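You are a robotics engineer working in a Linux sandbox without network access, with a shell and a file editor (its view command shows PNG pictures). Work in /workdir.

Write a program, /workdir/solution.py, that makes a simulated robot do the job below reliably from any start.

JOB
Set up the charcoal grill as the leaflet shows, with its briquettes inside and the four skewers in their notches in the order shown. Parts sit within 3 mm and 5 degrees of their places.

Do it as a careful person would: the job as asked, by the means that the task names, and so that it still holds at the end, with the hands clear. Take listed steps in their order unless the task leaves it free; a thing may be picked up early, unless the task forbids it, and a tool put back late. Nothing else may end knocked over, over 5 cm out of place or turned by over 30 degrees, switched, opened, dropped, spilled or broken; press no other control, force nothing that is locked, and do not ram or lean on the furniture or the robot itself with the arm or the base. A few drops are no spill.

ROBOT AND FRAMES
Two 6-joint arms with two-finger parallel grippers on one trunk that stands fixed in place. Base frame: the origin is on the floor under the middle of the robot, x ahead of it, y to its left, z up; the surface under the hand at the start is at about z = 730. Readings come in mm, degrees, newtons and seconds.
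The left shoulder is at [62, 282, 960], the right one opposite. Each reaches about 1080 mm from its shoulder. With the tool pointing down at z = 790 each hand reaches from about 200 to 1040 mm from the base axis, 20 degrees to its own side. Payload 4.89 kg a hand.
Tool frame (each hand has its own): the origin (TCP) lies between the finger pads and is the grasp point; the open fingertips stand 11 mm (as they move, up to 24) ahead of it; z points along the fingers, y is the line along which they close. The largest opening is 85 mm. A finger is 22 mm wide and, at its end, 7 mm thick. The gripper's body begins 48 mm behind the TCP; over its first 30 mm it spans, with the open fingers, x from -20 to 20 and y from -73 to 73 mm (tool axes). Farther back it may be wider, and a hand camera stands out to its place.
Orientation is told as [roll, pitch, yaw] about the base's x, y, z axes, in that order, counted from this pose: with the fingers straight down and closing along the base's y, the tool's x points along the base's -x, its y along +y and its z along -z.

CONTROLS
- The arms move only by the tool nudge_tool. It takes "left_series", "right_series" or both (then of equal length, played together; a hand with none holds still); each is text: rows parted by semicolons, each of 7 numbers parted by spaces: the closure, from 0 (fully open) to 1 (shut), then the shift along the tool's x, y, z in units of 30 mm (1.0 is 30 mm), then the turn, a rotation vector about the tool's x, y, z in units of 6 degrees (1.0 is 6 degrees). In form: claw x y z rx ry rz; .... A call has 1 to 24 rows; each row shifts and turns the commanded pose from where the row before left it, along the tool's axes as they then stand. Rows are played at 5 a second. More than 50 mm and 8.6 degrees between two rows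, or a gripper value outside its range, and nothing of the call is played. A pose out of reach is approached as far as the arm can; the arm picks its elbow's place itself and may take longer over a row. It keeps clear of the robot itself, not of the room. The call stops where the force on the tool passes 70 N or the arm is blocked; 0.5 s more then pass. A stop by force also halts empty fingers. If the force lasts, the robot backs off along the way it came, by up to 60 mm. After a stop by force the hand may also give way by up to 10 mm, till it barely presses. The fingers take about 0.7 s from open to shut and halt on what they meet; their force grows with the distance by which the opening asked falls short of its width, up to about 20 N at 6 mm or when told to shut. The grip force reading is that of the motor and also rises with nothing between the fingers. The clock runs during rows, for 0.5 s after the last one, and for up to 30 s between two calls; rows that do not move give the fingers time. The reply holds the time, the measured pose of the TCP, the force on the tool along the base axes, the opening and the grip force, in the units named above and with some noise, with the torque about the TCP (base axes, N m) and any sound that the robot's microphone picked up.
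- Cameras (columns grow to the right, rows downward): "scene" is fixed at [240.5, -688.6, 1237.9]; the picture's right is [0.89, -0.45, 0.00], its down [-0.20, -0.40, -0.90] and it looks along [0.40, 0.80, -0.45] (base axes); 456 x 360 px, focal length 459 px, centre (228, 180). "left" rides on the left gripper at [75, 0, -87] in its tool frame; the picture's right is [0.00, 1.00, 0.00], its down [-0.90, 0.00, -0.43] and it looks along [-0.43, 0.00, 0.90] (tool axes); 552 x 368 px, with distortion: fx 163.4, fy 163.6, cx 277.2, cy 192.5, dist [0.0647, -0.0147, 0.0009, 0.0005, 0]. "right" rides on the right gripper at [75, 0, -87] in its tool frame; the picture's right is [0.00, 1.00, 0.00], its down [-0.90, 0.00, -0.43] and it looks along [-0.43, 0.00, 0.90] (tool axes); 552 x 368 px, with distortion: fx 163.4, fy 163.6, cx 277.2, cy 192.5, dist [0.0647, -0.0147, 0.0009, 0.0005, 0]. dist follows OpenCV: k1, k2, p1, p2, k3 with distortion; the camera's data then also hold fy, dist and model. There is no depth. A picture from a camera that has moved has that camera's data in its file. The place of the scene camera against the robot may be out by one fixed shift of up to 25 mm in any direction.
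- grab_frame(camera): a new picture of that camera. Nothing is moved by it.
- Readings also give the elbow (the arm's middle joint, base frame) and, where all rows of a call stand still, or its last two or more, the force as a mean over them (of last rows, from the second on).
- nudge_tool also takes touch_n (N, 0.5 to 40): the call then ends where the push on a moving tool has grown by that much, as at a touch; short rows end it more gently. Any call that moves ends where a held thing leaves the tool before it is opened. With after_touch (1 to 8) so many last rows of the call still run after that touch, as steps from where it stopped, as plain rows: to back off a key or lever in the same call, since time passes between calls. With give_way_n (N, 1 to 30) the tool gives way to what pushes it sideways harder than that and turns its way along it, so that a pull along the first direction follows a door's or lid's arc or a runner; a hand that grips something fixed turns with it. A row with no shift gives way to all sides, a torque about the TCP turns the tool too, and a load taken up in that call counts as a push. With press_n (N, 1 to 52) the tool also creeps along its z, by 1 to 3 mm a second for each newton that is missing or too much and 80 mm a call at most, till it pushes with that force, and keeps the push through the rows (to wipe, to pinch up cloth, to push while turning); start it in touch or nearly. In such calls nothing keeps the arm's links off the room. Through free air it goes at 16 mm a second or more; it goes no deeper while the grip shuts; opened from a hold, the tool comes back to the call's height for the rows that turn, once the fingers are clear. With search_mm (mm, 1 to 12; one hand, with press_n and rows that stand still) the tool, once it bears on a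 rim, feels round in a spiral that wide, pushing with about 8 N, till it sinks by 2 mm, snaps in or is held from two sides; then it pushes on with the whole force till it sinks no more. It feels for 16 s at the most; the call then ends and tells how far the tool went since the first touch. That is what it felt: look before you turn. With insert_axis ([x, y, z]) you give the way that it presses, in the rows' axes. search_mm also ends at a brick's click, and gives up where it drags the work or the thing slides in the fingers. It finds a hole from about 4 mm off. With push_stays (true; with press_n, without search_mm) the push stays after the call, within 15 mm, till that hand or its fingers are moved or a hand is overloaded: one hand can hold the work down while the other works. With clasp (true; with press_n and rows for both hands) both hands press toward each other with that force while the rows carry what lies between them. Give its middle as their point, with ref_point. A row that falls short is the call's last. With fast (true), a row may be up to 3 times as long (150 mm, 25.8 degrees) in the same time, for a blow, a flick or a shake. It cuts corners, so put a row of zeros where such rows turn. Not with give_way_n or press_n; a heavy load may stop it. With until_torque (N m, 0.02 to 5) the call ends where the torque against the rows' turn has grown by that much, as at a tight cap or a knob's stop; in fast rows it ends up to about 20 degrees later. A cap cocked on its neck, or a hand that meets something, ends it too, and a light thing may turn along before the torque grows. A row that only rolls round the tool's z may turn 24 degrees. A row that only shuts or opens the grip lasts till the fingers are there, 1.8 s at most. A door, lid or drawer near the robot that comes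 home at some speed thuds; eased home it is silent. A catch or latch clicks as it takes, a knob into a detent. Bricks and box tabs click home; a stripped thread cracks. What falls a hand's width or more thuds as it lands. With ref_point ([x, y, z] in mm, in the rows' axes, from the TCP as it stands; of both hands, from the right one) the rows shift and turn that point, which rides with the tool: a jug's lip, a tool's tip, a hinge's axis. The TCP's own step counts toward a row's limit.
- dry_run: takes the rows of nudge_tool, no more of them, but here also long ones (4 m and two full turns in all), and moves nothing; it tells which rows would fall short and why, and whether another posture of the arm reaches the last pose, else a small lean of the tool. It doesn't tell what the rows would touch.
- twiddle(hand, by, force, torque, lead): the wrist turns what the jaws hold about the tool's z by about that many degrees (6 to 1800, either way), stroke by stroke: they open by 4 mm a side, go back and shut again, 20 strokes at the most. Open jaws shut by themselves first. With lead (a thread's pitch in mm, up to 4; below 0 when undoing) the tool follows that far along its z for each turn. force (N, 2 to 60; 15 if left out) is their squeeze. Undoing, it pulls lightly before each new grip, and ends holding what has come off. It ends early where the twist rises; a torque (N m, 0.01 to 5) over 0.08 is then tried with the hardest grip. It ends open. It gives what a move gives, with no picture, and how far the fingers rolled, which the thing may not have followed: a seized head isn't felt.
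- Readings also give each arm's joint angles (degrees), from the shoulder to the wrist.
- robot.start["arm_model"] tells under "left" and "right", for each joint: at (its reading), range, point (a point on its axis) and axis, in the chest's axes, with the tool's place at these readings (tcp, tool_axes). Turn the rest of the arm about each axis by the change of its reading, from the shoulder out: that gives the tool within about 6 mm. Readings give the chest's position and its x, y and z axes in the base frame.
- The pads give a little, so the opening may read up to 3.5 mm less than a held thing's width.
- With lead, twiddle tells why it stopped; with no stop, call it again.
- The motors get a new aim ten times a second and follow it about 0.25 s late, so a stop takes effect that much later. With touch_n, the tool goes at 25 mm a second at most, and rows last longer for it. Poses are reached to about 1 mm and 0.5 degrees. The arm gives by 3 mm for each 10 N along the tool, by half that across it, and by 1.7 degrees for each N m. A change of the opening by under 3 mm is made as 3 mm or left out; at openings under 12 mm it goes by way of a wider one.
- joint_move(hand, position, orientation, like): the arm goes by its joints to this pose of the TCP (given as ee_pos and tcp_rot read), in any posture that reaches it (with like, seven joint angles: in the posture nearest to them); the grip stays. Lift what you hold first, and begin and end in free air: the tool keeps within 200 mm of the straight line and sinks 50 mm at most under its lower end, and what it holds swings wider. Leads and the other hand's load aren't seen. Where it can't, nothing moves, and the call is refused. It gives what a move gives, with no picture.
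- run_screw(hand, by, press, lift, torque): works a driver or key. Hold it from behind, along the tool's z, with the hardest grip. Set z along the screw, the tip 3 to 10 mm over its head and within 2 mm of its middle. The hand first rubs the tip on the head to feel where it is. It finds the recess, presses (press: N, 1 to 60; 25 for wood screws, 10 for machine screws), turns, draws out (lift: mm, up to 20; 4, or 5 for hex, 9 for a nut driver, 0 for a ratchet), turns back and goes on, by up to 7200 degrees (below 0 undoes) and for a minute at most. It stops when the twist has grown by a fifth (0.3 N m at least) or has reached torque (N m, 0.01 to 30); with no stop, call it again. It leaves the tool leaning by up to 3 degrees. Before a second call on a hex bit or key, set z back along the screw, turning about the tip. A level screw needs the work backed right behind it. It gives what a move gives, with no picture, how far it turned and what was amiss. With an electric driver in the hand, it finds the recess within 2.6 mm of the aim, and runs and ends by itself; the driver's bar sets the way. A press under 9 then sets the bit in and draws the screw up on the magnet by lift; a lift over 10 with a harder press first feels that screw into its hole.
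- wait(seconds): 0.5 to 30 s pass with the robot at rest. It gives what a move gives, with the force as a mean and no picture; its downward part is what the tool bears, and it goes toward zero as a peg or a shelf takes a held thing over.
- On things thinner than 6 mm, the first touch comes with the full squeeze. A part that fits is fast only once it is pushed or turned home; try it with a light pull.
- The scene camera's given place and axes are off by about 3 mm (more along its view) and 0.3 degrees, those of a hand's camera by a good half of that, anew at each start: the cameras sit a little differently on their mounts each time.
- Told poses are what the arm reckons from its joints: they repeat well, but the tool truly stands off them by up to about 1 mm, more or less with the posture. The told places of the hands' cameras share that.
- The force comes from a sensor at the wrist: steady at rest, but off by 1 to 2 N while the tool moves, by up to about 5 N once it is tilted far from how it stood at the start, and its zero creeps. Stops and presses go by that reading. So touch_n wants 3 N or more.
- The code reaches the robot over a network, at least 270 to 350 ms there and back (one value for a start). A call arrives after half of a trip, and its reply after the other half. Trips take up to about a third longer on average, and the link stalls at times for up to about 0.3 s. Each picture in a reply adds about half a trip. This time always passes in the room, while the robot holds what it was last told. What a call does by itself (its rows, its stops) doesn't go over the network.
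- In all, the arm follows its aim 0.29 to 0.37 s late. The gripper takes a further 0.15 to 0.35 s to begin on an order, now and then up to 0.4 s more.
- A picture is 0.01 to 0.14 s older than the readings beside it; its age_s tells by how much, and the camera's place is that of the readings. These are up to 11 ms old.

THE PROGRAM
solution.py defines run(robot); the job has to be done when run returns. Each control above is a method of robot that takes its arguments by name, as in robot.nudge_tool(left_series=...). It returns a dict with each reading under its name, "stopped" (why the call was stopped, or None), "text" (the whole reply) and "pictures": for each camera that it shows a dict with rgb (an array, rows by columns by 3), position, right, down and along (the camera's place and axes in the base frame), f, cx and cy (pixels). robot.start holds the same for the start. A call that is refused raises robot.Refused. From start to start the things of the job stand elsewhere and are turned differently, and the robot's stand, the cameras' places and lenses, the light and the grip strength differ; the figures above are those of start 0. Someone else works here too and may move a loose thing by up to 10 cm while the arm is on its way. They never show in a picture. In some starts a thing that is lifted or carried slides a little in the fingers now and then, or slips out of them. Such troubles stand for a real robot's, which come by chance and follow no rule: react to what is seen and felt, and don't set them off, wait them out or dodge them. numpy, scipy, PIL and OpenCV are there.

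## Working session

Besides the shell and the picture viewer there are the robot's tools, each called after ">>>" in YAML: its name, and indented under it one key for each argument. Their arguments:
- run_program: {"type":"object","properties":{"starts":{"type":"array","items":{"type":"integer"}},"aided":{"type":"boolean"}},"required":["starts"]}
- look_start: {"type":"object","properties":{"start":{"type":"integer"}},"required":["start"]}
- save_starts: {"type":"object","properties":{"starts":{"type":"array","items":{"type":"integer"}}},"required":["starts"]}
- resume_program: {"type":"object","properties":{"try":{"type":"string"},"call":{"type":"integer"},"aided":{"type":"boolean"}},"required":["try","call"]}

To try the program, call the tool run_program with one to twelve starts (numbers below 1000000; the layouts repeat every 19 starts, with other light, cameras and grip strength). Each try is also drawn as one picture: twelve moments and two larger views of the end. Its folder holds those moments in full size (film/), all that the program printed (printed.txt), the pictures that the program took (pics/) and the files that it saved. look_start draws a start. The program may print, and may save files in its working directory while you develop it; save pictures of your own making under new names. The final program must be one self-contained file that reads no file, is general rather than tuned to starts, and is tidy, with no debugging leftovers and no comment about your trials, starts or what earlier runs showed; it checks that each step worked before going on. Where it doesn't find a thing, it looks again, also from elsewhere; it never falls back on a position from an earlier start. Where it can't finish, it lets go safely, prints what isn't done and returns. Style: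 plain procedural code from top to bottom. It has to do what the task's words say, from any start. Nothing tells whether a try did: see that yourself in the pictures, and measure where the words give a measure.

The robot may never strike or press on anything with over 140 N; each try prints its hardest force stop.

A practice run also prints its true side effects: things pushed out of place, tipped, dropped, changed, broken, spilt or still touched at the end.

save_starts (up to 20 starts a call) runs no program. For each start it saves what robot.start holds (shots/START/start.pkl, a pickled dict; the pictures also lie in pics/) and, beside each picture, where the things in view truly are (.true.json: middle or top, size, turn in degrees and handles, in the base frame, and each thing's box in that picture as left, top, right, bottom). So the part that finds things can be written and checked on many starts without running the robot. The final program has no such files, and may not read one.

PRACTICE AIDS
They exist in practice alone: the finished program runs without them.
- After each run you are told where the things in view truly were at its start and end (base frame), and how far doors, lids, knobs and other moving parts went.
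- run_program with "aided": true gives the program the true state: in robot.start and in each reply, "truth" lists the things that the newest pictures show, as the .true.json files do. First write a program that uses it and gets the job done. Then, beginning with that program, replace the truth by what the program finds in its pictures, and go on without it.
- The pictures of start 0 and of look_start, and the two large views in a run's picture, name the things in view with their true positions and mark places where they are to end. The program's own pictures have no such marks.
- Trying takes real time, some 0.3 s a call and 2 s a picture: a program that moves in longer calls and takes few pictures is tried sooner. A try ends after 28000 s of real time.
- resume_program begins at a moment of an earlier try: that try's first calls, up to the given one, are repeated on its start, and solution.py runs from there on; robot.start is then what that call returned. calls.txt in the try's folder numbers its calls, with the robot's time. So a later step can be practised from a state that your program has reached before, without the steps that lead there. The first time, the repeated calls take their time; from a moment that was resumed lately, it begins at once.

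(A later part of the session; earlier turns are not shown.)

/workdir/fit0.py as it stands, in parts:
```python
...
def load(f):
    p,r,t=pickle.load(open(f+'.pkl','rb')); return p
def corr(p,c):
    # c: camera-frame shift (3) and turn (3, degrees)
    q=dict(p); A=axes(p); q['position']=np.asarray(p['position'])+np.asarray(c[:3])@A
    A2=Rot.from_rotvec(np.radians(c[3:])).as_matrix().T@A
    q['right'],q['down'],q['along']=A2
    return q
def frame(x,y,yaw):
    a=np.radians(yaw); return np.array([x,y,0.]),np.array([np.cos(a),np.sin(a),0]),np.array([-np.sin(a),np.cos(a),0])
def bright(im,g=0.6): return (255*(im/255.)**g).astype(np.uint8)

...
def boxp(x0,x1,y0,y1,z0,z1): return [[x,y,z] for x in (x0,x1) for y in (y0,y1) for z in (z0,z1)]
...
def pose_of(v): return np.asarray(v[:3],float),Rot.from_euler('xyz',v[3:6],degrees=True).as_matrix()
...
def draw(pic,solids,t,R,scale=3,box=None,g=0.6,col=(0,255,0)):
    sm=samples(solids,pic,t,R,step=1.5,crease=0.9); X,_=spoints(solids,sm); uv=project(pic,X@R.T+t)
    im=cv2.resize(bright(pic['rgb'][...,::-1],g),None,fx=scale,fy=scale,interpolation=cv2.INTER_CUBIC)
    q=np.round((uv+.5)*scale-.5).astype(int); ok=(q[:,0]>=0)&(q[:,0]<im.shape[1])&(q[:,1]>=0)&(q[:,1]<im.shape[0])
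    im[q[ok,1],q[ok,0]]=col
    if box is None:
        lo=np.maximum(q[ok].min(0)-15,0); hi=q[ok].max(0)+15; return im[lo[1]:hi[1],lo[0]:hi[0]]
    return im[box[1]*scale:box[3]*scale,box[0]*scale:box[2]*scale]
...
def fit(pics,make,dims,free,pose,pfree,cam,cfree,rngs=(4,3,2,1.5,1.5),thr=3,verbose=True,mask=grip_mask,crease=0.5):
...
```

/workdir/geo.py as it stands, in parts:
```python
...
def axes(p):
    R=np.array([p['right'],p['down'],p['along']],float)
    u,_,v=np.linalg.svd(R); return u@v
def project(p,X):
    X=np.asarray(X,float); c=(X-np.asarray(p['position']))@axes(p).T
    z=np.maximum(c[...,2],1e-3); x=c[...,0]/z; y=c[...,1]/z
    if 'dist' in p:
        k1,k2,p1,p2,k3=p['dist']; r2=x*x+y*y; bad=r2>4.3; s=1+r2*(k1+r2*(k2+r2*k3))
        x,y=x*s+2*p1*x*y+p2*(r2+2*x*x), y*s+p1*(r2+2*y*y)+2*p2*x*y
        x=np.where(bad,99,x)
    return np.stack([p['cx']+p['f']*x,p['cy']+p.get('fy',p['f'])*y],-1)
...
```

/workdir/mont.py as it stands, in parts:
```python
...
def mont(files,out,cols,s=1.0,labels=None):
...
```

```bash
cd /workdir && cat > src/a_head.py <<'E'
"""Sets up the charcoal grill as its leaflet shows.

Lengths are in mm and angles in degrees. Poses are 4 x 4 matrices. A hand's frame has its origin at the TCP, z pointing
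from the fingertips to the wrist and y along the closing line. A part's frame lies in the middle of its underside.
"""
import cv2
import numpy as np
from scipy.optimize import least_squares
from scipy.spatial import ConvexHull
from scipy.spatial.transform import Rotation

TABLE = 730.0
TABLE_DEPTH, TABLE_WIDTH = 714.0, 968.0
SIDE = {'left': 1, 'right': -1}
FULL_OPENING = 85.0

state = {}


# ---------------------------------------------------------------- poses and convex solids

def pose(x=0.0, y=0.0, z=0.0, yaw=0.0, pitch=0.0, roll=0.0):
    result = np.eye(4)
    result[:3, :3] = Rotation.from_euler('xyz', [roll, pitch, yaw], degrees=True).as_matrix()
    result[:3, 3] = x, y, z
    return result


def nudged(frame, change):
    """The frame shifted by change[:3] and turned by the rotation vector change[3:], both in its own axes."""
    step = np.eye(4)
    step[:3, :3] = cv2.Rodrigues(np.radians(np.asarray(change[3:], float)))[0]
    step[:3, 3] = change[:3]
    return frame @ step


def change_between(first, second):
    step = inverse(first) @ second
    return np.r_[step[:3, 3], Rotation.from_matrix(step[:3, :3]).as_rotvec(degrees=True)]


def inverse(frame):
    return np.linalg.inv(frame)


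def carried(frame, points):
    return np.asarray(points, float) @ frame[:3, :3].T + frame[:3, 3]


def raised(frame, height):
    return pose(z=height) @ frame


def yaw_of(frame):
    return np.degrees(np.arctan2(frame[1, 0], frame[0, 0]))


def unit(vectors):
    return vectors / np.maximum(np.linalg.norm(vectors, axis=-1, keepdims=True), 1e-9)


def solid(corners):
    """The convex hull of the corners, with its face planes and its edges as (corner, corner, face, face)."""
    corners = np.asarray(corners, float)
    hull = ConvexHull(corners)
    same = (hull.equations[:, :3] @ hull.equations[:, :3].T > 0.99999).argmax(1)
    kept, face = np.unique(same, return_inverse=True)
    edges = [(*np.delete(hull.simplices[i], j), face[i], face[n])
             for i, neighbours in enumerate(hull.neighbors) for j, n in enumerate(neighbours)
             if n > i and face[n] != face[i]]
    return {'corners': corners, 'planes': hull.equations[kept], 'edges': np.array(edges)}


def slab(x0, x1, y0, y1, z):
    return [[x, y, z] for x in (x0, x1) for y in (y0, y1)]


def ring(x, y, radius, z, sides=12):
    return [[x + radius * np.cos(a), y + radius * np.sin(a), z] for a in np.arange(sides) * 2 * np.pi / sides]


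def box(x0, x1, y0, y1, z0, z1):
    return solid(slab(x0, x1, y0, y1, z0) + slab(x0, x1, y0, y1, z1))


def mirrored(solids, x=False, y=False):
    signs = [[a, b, 1] for a in ((1, -1) if x else (1,)) for b in ((1, -1) if y else (1,))]
    return [solid(each['corners'] * sign) for each in solids for sign in signs]


def placed(frame, solids):
    back = inverse(frame)
    return [dict(each, corners=carried(frame, each['corners']), planes=each['planes'] @ back) for each in solids]


def first_hit(solids, origin, directions):
    """How far each ray goes before it enters one of the solids."""
    nearest = np.full(len(directions), np.inf)
    for each in solids:
        planes = each['planes']
        slope = directions @ planes[:, :3].T
        reach = -(planes[:, :3] @ origin + planes[:, 3]) / np.where(slope == 0, 1e-12, slope)
        enter = np.where(slope < 0, reach, -np.inf).max(1)
        leave = np.where(slope >= 0, reach, np.inf).min(1)
        nearest = np.where((enter < leave) & (enter > 0), np.minimum(nearest, enter), nearest)
    return nearest


def clearance(balls, solids):
    """The least gap between the balls, given as rows of (x, y, z, radius), and the solids."""
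    gaps = [((balls[:, :3] @ each['planes'][:, :3].T + each['planes'][:, 3]).max(1) - balls[:, 3]).min()
            for each in solids]
    return min(gaps, default=np.inf)

E
cat > dev/data.py <<'E'
import pickle, glob, cv2, numpy as np
def survey(L):
    f=glob.glob('/workdir/runs/00[56]_start%d/log.pkl'%(95+L))[0]; d=pickle.load(open(f,'rb'))
    T={}
    for e in d['log']:
        e['pic']['rgb']=cv2.imdecode(e['pic']['rgb'],1)
        for t in e['truth'] or []:
            if not any(u['name']==t['name'] and np.linalg.norm(np.subtract(u['centre'],t['centre']))<5 for u in T.values()): T[len(T)]=t
    d['truth']=list(T.values()); return d
E
cat > t.py <<'E'
import sys; sys.path.insert(0,'dev')
from data import *; from geo import *
ims=[]
for L in range(19):
    d=survey(L); F,W=d['F'],d['W']; st=[]
    xs=np.arange(F+640,F-40,-2.); ys=np.arange(W+30,W-1000,-2.)
    X=np.stack([*np.meshgrid(xs,ys,indexing='ij'),np.full((len(xs),len(ys)),740.)],-1)
    best=np.zeros(X.shape[:2]); out=np.zeros(X.shape,np.uint8)
    for e in d['log']:
        if e['tag']!='survey': continue
        p=e['pic']; uv=project(p,X).astype(np.float32); u=np.abs(uv[...,0]-277); v=uv[...,1]
        ok=((v<205)|((u<48)&(v<290)))&(v>1)&(u<272)
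        im=cv2.remap(p['rgb'][...,::-1].copy(),uv[...,0],uv[...,1],cv2.INTER_LINEAR)
        w=ok/np.linalg.norm(X-p['position'],axis=2); m=w>best; best[m]=w[m]; out[m]=im[m]
    ims.append(out); print(L,sorted(set(t['name'] for t in d['truth'])) if L==0 else len(d['truth']))
mont(ims[:9],'tmp/a.png',3,1,list(range(9))); mont(ims[9:],'tmp/b.png',3,1,list(range(9,19)))
E
python t.py
```

```text
0 ['ash pan', 'charcoal briquette', 'fire grate', 'grill base', 'long clay wall', 'notched rail', 'shallot skewer', 'short clay wall', 'tomato skewer']
1 16
2 16
3 17
4 16
5 16
6 16
7 16
8 16
9 17
10 16
11 16
12 16
13 16
14 17
15 16
16 17
17 17
18 16
```

View /workdir/tmp/a.png

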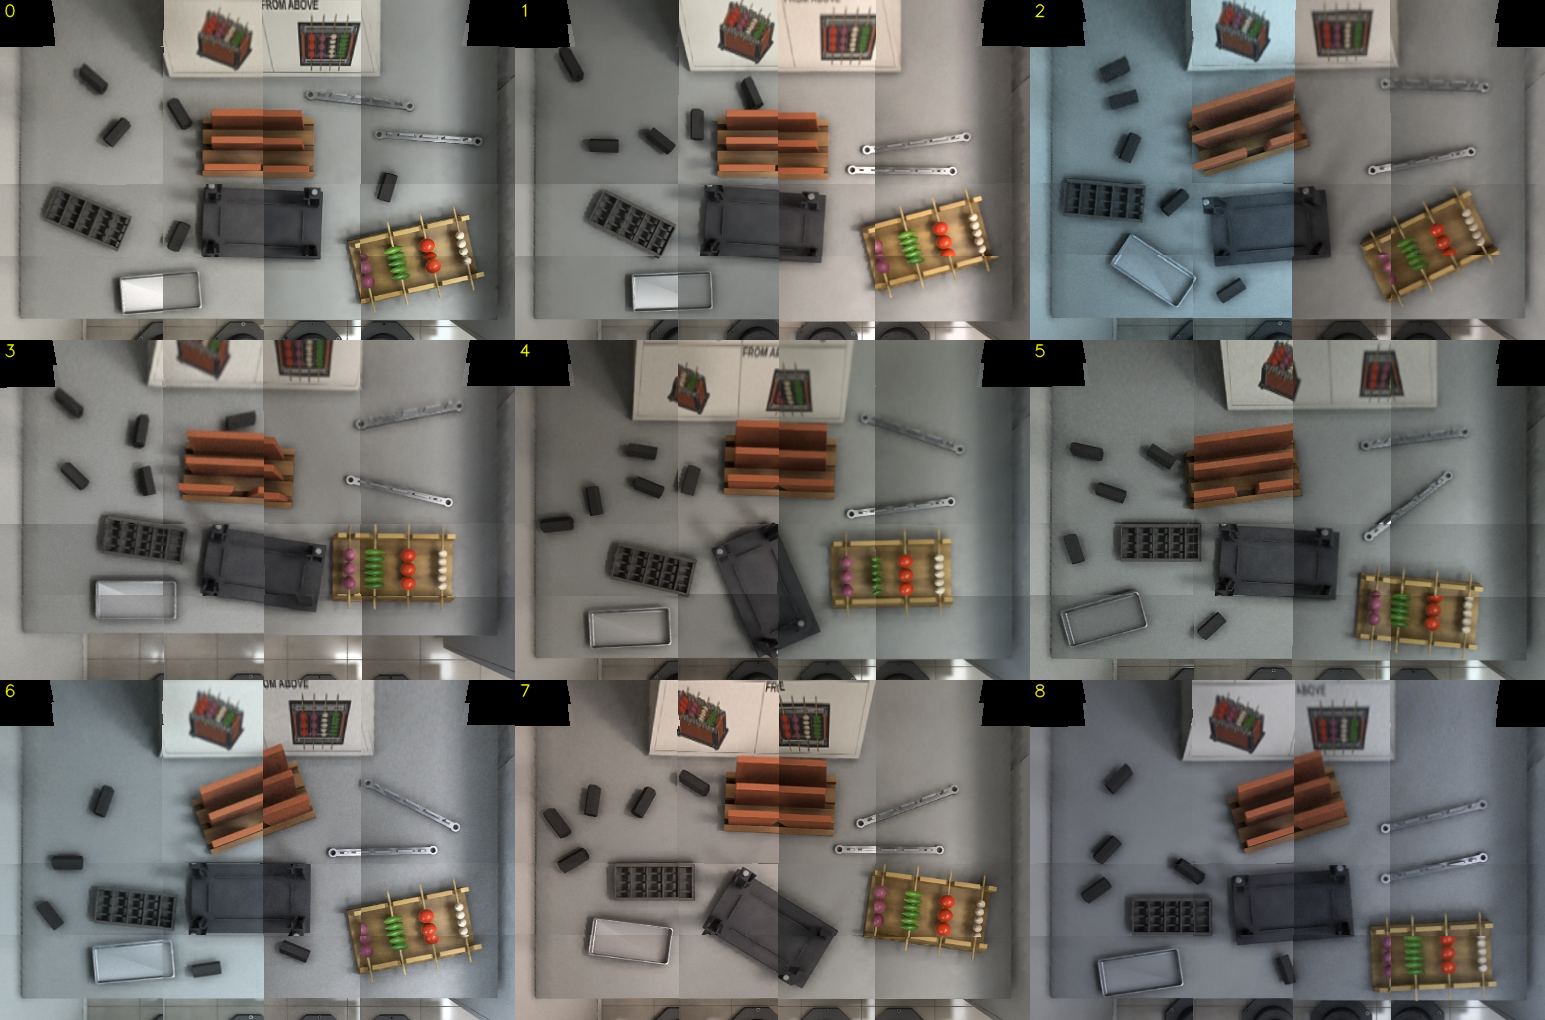

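View /workdir/tmp/b.png

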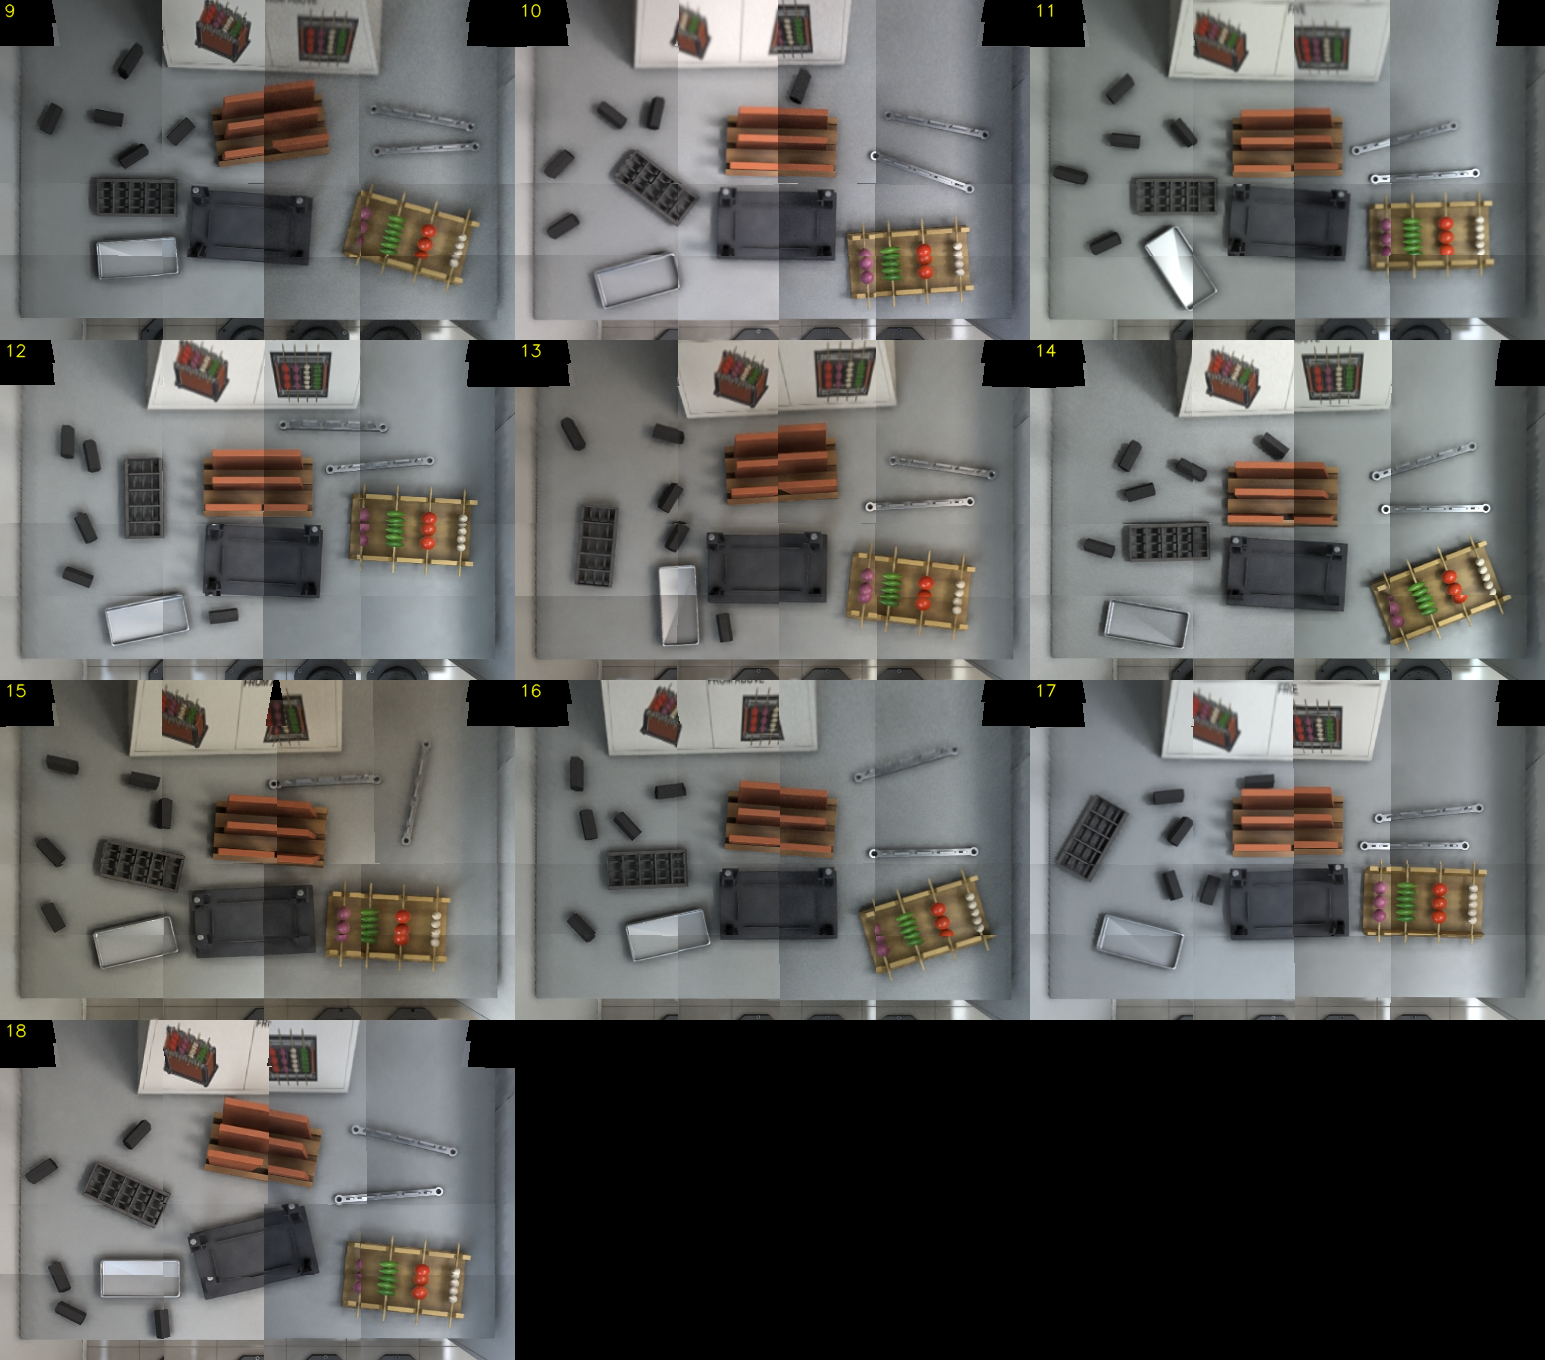

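```bash
cd /workdir && cat > t.py <<'E'
import sys; sys.path.insert(0,'dev')
from data import *; exec(open('src/a_head.py').read())
np.set_printoptions(precision=2,suppress=True,linewidth=150)
for L in (0,5):
  d=survey(L)
  for e in d['log']:
    p=e['pic']; C=np.eye(4); C[:3,:3]=np.array([p['right'],p['down'],p['along']]).T; C[:3,3]=p['position']
    M=inverse(e['H'])@C
    print(L,e['tag'],e['hand'],e['H'][:3,3],M[:3,3],np.degrees(np.arctan2(M[0,2],-M[2,2])).round(2),np.degrees(M[1,2]).round(2),np.degrees(M[0,0]).round(2),np.median(p['rgb'][:200].reshape(-1,3),0),p['rgb'][330:360,250:300].mean((0,1)))
E
python t.py
```

```text
0 start left [ 700.4  325.7 1000.3] [-75.6   0.1  86.9] 25.48 0.02 0.09 [139. 136. 129.] [28.28 27.77 25.93]
0 start right [ 535.1 -166.5  992.6] [-74.6  -0.3  87.7] 25.5 0.01 0.14 [107. 106. 102.] [31.23 32.18 31.43]
0 edge right [ 500.  -169.7 1019.7] [-74.7  -0.3  87.9] 25.5 0.03 0.13 [107. 107. 103.] [32.39 33.42 32.84]
0 edge left [ 499.7  350.3 1019.8] [-75.5   0.4  86.7] 25.48 0.03 0.08 [156. 154. 146.] [25.49 25.08 23.29]
0 survey left [509.1 405.6 920.4] [-75.7   -0.35  86.6 ] 25.5 0.12 0.09 [157. 155. 147.] [26.37 25.67 23.56]
0 survey left [659.2 404.  919.3] [-75.6   0.3  86.8] 25.49 0.02 0.12 [143. 141. 135.] [25.93 25.37 23.59]
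0 survey left [779.2 405.3 920.2] [-75.88   0.    86.66] 25.55 0.01 0.11 [150. 147. 140.] [26.12 25.35 23.35]
0 survey left [778.8 195.4 921.1] [-75.6    0.12  86.79] 25.5 0.05 0.06 [136. 129. 121.] [21.43 19.66 17.61]
0 survey left [659.1 195.4 919.1] [-75.25  -0.08  86.73] 25.46 0.07 0.03 [118. 113. 107.] [26.51 26.07 24.22]
0 survey left [508.9 194.8 920.7] [-75.15   0.1   86.73] 25.4 0.04 0.13 [148. 145. 137.] [30.55 30.17 28.14]
0 survey right [ 509.1 -195.5  920.3] [-74.9   0.1  87.5] 25.5 0.03 0.13 [106. 106. 100.] [29.34 29.68 28.39]
0 survey right [ 659.2 -194.8  918.9] [-74.6  -0.2  87.9] 25.51 0.02 0.11 [108. 105.  93.] [33.02 33.29 31.72]
0 survey right [ 778.7 -195.8  920.7] [-74.79  -0.17  87.54] 25.5 0.06 0.09 [100. 101.  98.] [25.38 25.26 23.63]
0 survey right [778.9   5.8 920.4] [-74.94  -0.77  87.37] 25.53 0.09 0.08 [120. 111. 108.] [26.34 26.38 25.07]
0 survey right [658.8   4.4 919.9] [-74.55  -0.36  87.53] 25.41 0.09 0.09 [101.  94.  82.] [33.63 33.97 32.62]
0 survey right [509.2   3.8 920. ] [-74.21  -0.19  87.74] 25.41 0.03 0.08 [121. 119. 111.] [30.05 30.42 28.89]
5 start left [ 587.2  330.  1095.9] [-74.6  -0.3  86.3] 25.44 -0.05 0.06 [126. 129. 124.] [24.77 25.71 24.44]
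5 start right [ 616.4 -207.7 1077. ] [-75.2    0.07  87.7 ] 25.4 0.03 0.03 [121. 123. 119.] [27.06 28.81 28.86]
5 edge right [ 499.7 -169.9 1020.1] [-75.1    0.27  87.7 ] 25.39 0.03 0.05 [100. 103. 100.] [20.52 21.87 21.71]
5 edge left [ 500.   350.1 1020.1] [-74.5  -0.4  86.4] 25.45 -0.04 0.06 [137. 140. 135.] [21.21 22.   20.91]
5 survey left [559.  405.1 920.1] [-74.6  -0.4  86.4] 25.44 -0.05 0.05 [128. 132. 129.] [21.33 22.06 20.82]
5 survey left [709.1 405.  919.9] [-74.7  -0.2  86.6] 25.44 -0.03 0.05 [122. 126. 124.] [23.77 24.66 23.68]
5 survey left [828.7 405.1 919.6] [-74.78  -0.35  86.78] 25.49 -0.05 0.03 [117. 119. 116.] [20.92 21.41 20.23]
5 survey left [829.  194.8 921. ] [-74.79  -0.32  86.44] 25.49 -0.05 0.11 [110. 109. 107.] [17.07 17.1  16.08]
5 survey left [708.9 195.9 920.2] [-74.6   -0.37  86.46] 25.45 0.01 0.07 [104. 105. 101.] [22.45 23.24 22.11]
5 survey left [559.5 195.2 920.7] [-74.35  -0.41  86.61] 25.42 -0.05 0.03 [118. 120. 115.] [23.14 24.02 22.93]
5 survey right [ 558.9 -194.8  920.6] [-75.29   0.57  87.56] 25.42 -0.02 0.03 [94. 94. 89.] [18.43 19.54 19.17]
5 survey right [ 709.3 -195.6  919.2] [-75.35   0.31  87.77] 25.44 0.0 0.08 [91. 92. 85.] [20.18 20.85 20.43]
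5 survey right [ 829.  -195.2  920.4] [-75.06   0.15  87.71] 25.47 -0.05 0.07 [93. 96. 94.] [15.82 16.38 15.56]
5 survey right [829.    5.3 919.7] [-74.84   0.25  87.76] 25.44 -0.05 0.07 [ 99. 100.  98.] [12.92 13.54 13.  ]
5 survey right [709.1   4.8 920.9] [-75.2    0.52  87.3 ] 25.4 -0.02 0.05 [84. 85. 80.] [18.9  19.74 18.84]
5 survey right [559.1   5.4 919.5] [-75.1    0.32  87.9 ] 25.4 -0.03 0.08 [98. 99. 94.] [16.91 17.65 16.76]
```

```bash
cd /workdir && cat > t.py <<'E'
import sys; sys.path.insert(0,'dev')
from fit0 import *
ims=[]
for n,b in (('r0',(380,100,552,300)),('g0',(0,150,200,300)),('b0',(230,0,460,190)),('r7',(0,0,552,260)),('r6',(0,30,440,280)),('w0',(90,20,460,200))):
    p=load('runs/004_start11/'+n); im=bright(p['rgb'][b[1]:b[3],b[0]:b[2],::-1],0.75); s=min(760/im.shape[1],480/im.shape[0]); ims.append(cv2.resize(im,None,fx=s,fy=s,interpolation=cv2.INTER_CUBIC))
mont(ims,'tmp/a.png',2)
E
python t.py
```

```text
(no output)
```

View /workdir/tmp/a.png

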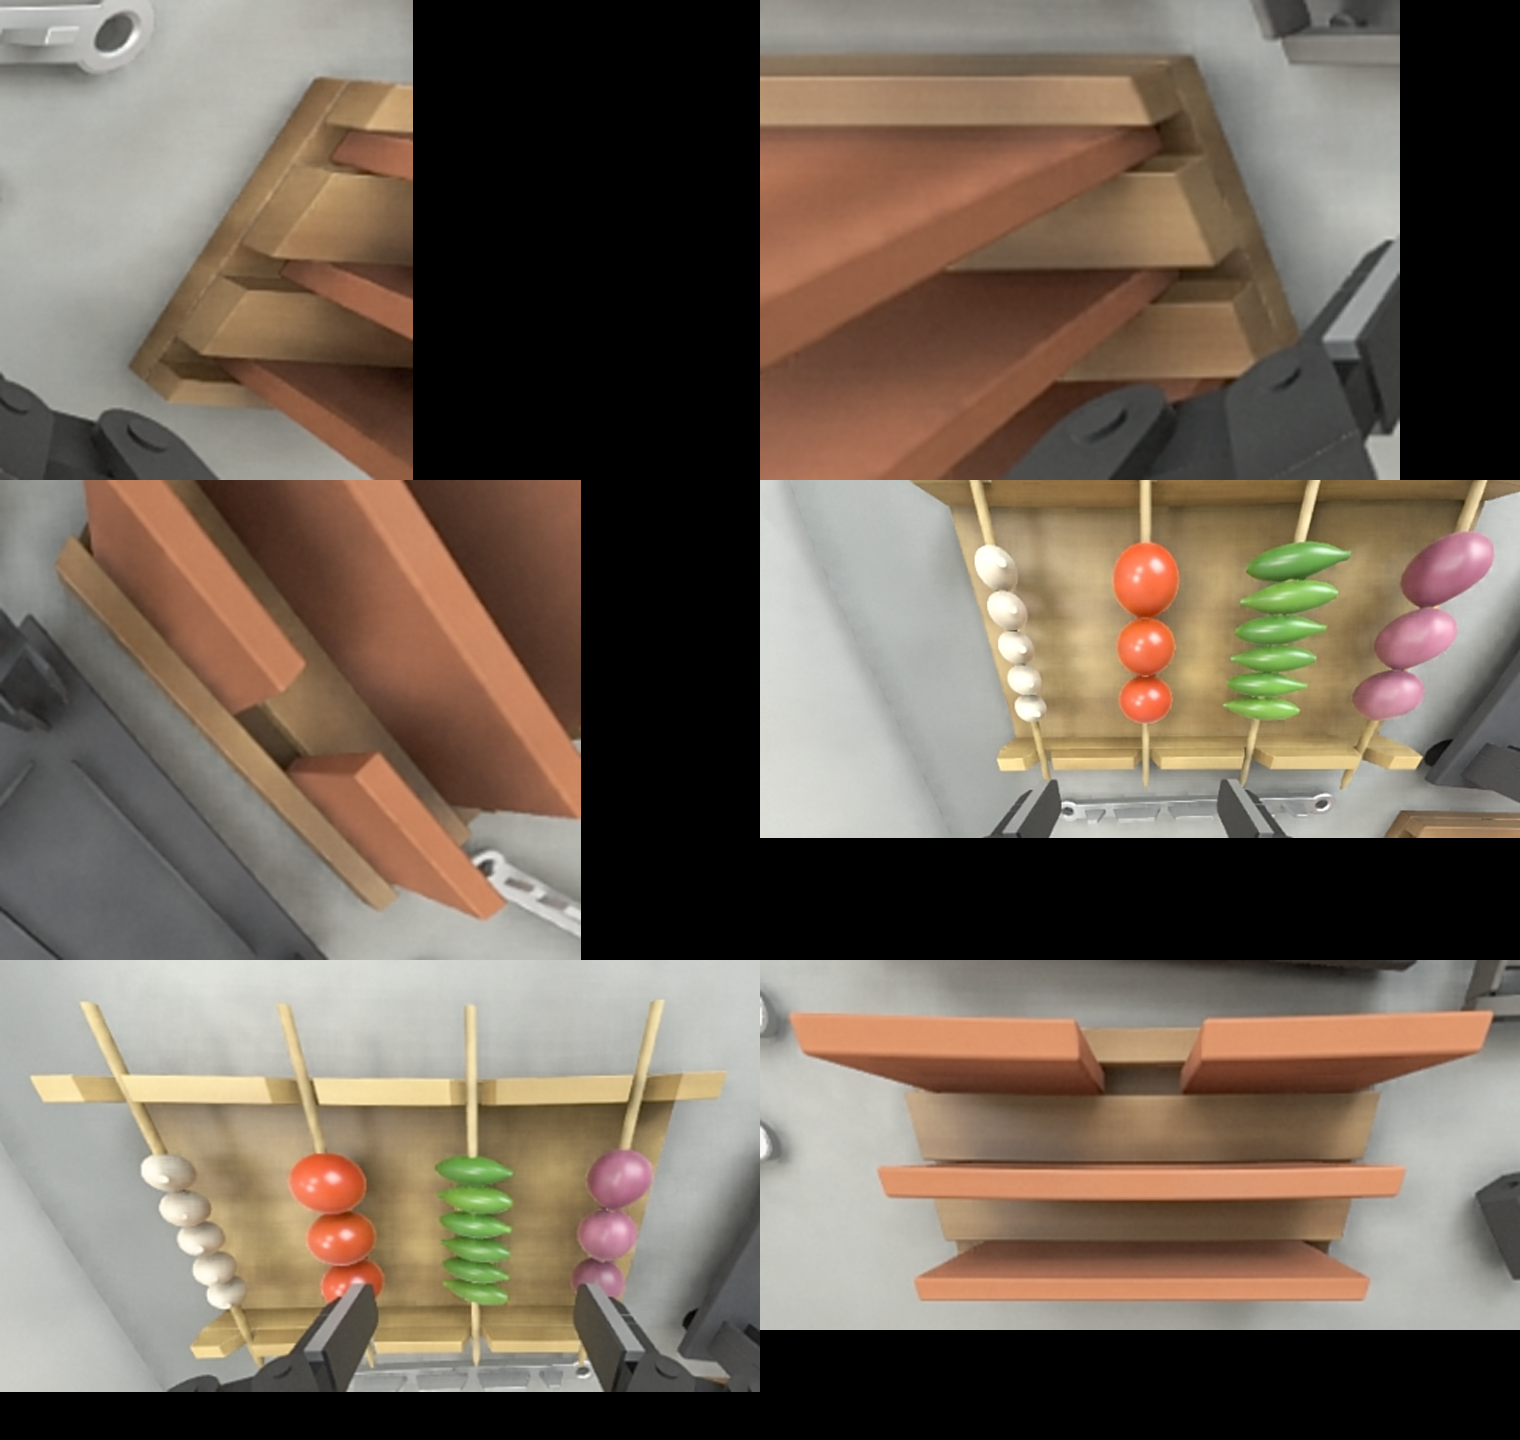

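```bash
cd /workdir && cat > t.py <<'E'
from fit0 import *
np.set_printoptions(precision=2,suppress=True,linewidth=150)
D='runs/004_start11/'
camL=[1.25,-.1,-1.3,-.05,.2,-.1]
def rack(d):
    return [boxp(-d['L'],d['L'],-d['W'],d['W'],0,8)]+[boxp(-d['L'],d['L'],a,b,8,d['h']) for a,b in((-d['W'],-40-d['g']),(-40+d['g'],-d['g']),(d['g'],40-d['g']),(40+d['g'],d['W']))]+\
      [boxp(-d['l'],d['l'],y-d['t'],y+d['t'],8,d['z']) for y in(0,40)]+[boxp(x-d['s'],x+d['s'],-40-d['t'],-40+d['t'],8,d['z']) for x in(-60,60)]
pics=[load(D+n) for n in('b0','g0','w0','b1','b2','b3','b4','l0')]
d,ps,c=fit(pics,rack,dict(L=110,W=58,h=24,g=6,l=91.5,t=5,z=78,s=41.5),['L','W','h','g','l','t','z','s'],[675,160,730,0,0,-90],[0,1,5],camL,[],rngs=(6,5,4,3,2,1.5))
ims=[draw(corr(p,c),[solid(q) for q in rack(d)],*pose_of(ps),scale=2) for p in pics[:3]]
def ell(x,y,z,a,b,c):
    return [[x+a*np.cos(t)*np.cos(p),y+b*np.sin(p),z+c*np.sin(t)*np.cos(p)] for p in np.radians([-78,-52,-26,0,26,52,78]) for t in np.arange(14)*2*np.pi/14]
def stick(x,d): return [[x+d['r']*np.cos(t),y,28+d['r']*np.sin(t)] for t in np.arange(12)*np.pi/6 for y in(-85,d['cone'])]+[[x,d['tip'],28]]
def tray(d):
    S=[boxp(-d['L'],d['L'],-d['W'],d['W'],0,d['b'])]
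    for s in(1,-1):
        xs=[-d['L'],-93,-31,31,93,d['L']]
        for i in range(5):
            a,b=xs[i],xs[i+1]; ga,gb=(i>0),(i<4)
            S.append([[x,s*y,z] for y in(d['w'],d['W']) for x,z in((a,0),(b,0),(a,d['v']),(b,d['v']),(a+ga*d['m'],d['h']),(b-gb*d['m'],d['h']))])
    for x,k,n in((-93,'s',3),(-31,'p',6),(31,'t',3),(93,'g',5)):
        S.append(stick(x,d))
        for i in range(n): S.append(ell(x+d[k+'x'],(i-(n-1)/2)*d[k+'p']+d[k+'y'],28,d[k+'a'],d[k+'b'],d[k+'c']))
    return S
dd=dict(L=120,W=64,w=56,b=6,v=25,m=10,h=36,r=2,cone=78,tip=85)
for k,v in dict(s=(26,12.5,12.5,12.5),p=(12.5,16,5.8,5.8),t=(26,14.5,13,14.5),g=(15,10,7.5,9)).items(): dd.update({k+'p':v[0],k+'a':v[1],k+'b':v[2],k+'c':v[3],k+'x':0,k+'y':0})
pics=[load(D+n) for n in('r5','r6','r7')]
d,ps,c=fit(pics,tray,dd,[k for k in dd if k not in('v','b','cone','tip')],[495.5,-95,730,0,0,-89],[0,1,5],[0]*6,[0,1,2],rngs=(5,4,3,2,1.5))
ims+=[draw(corr(p,c),[solid(q) for q in tray(d)],*pose_of(ps),scale=2) for p in pics]
mont([i[:480,:900] for i in ims],'tmp/a.png',2)
E
time python t.py
```

```text
{'L': 109.91, 'W': 57.7, 'h': 16.8, 'g': 6.44, 'l': 90.92, 't': 4.83, 'z': 76.78, 's': 41.25} pose [674.3  160.69 730.     0.     0.   -89.92] cam [ 1.25 -0.1  -1.3  -0.05  0.2  -0.1 ]
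med [0.24, 0.37, 0.26, 0.21, 0.22, 0.26, 0.24, 0.42]
{'L': 116.61, 'W': 64.22, 'w': 56.28, 'm': 3.55, 'h': 33.85, 'r': 1.97, 'sp': 26.07, 'sa': 11.03, 'sb': 12.78, 'sc': 12.42, 'sx': -3.33, 'sy': 0.92, 'pp': 12.32, 'pa': 15.87, 'pb': 6.32, 'pc': 4.47, 'px': -2.49, 'py': 0.8, 'tp': 26.0, 'ta': 17.05, 'tb': 12.24, 'tc': 8.84, 'tx': -2.63, 'ty': -0.7, 'gp': 15.44, 'ga': 9.47, 'gb': 8.1, 'gc': 2.01, 'gx': -1.48, 'gy': -0.35} pose [495.66 -95.72 730.     0.     0.   -88.69] cam [ 1.49 -0.33  1.    0.    0.    0.  ]
med [0.28, 0.2, 0.32]
real	0m28.136s
user	0m37.899s
sys	0m0.185s
```

View /workdir/tmp/a.png

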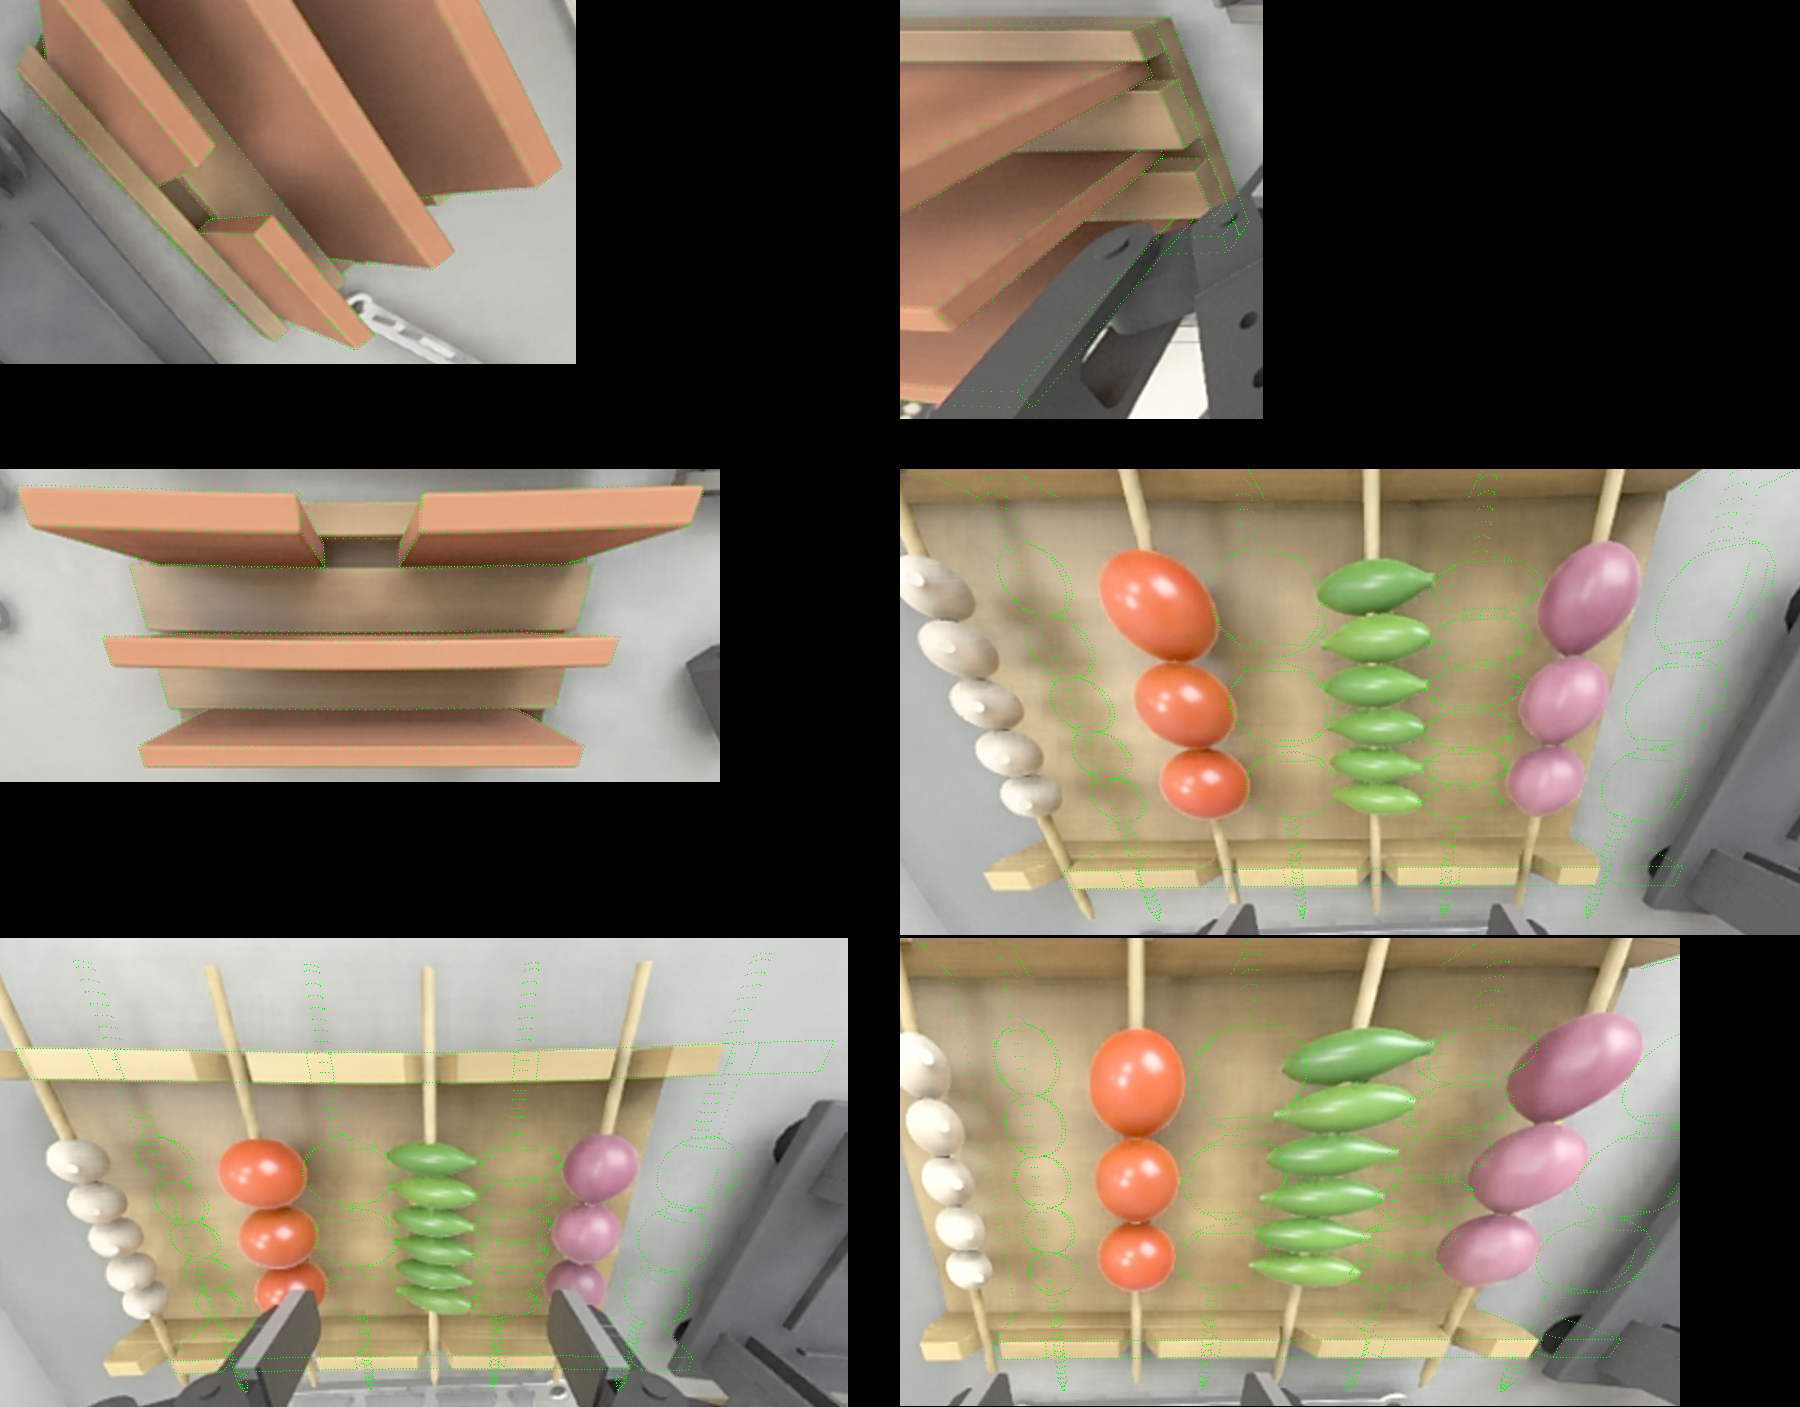

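```bash
cd /workdir && python - <<'E'
import re
s=open('t.py').read()
s=s.replace("[495.5,-95,730,0,0,-89]","[496.3,-126.5,730,0,0,-89]").replace("d,ps,c=fit(pics,rack","#").replace("ims=[draw(corr(p,c),[solid(q) for q in rack","ims=[]#").replace("m=10,h=36","m=11,h=35").replace("L=120","L=117")
open('t.py','w').write(s)
E
python t.py
```

```text
{'L': 119.13, 'W': 63.91, 'w': 56.03, 'm': 8.99, 'h': 37.45, 'r': 1.89, 'sp': 25.99, 'sa': 12.64, 'sb': 12.68, 'sc': 12.11, 'sx': -0.03, 'sy': -0.51, 'pp': 12.42, 'pa': 15.53, 'pb': 6.03, 'pc': 6.99, 'px': -0.7, 'py': -0.15, 'tp': 25.49, 'ta': 14.53, 'tb': 12.77, 'tc': 14.64, 'tx': -0.54, 'ty': -0.09, 'gp': 14.97, 'ga': 7.73, 'gb': 7.65, 'gc': 7.8, 'gx': 0.61, 'gy': 0.08} pose [ 495.68 -126.1   730.      0.      0.    -88.69] cam [ 0.61  0.49 -1.7   0.    0.    0.  ]
med [0.29, 0.21, 0.27]
```

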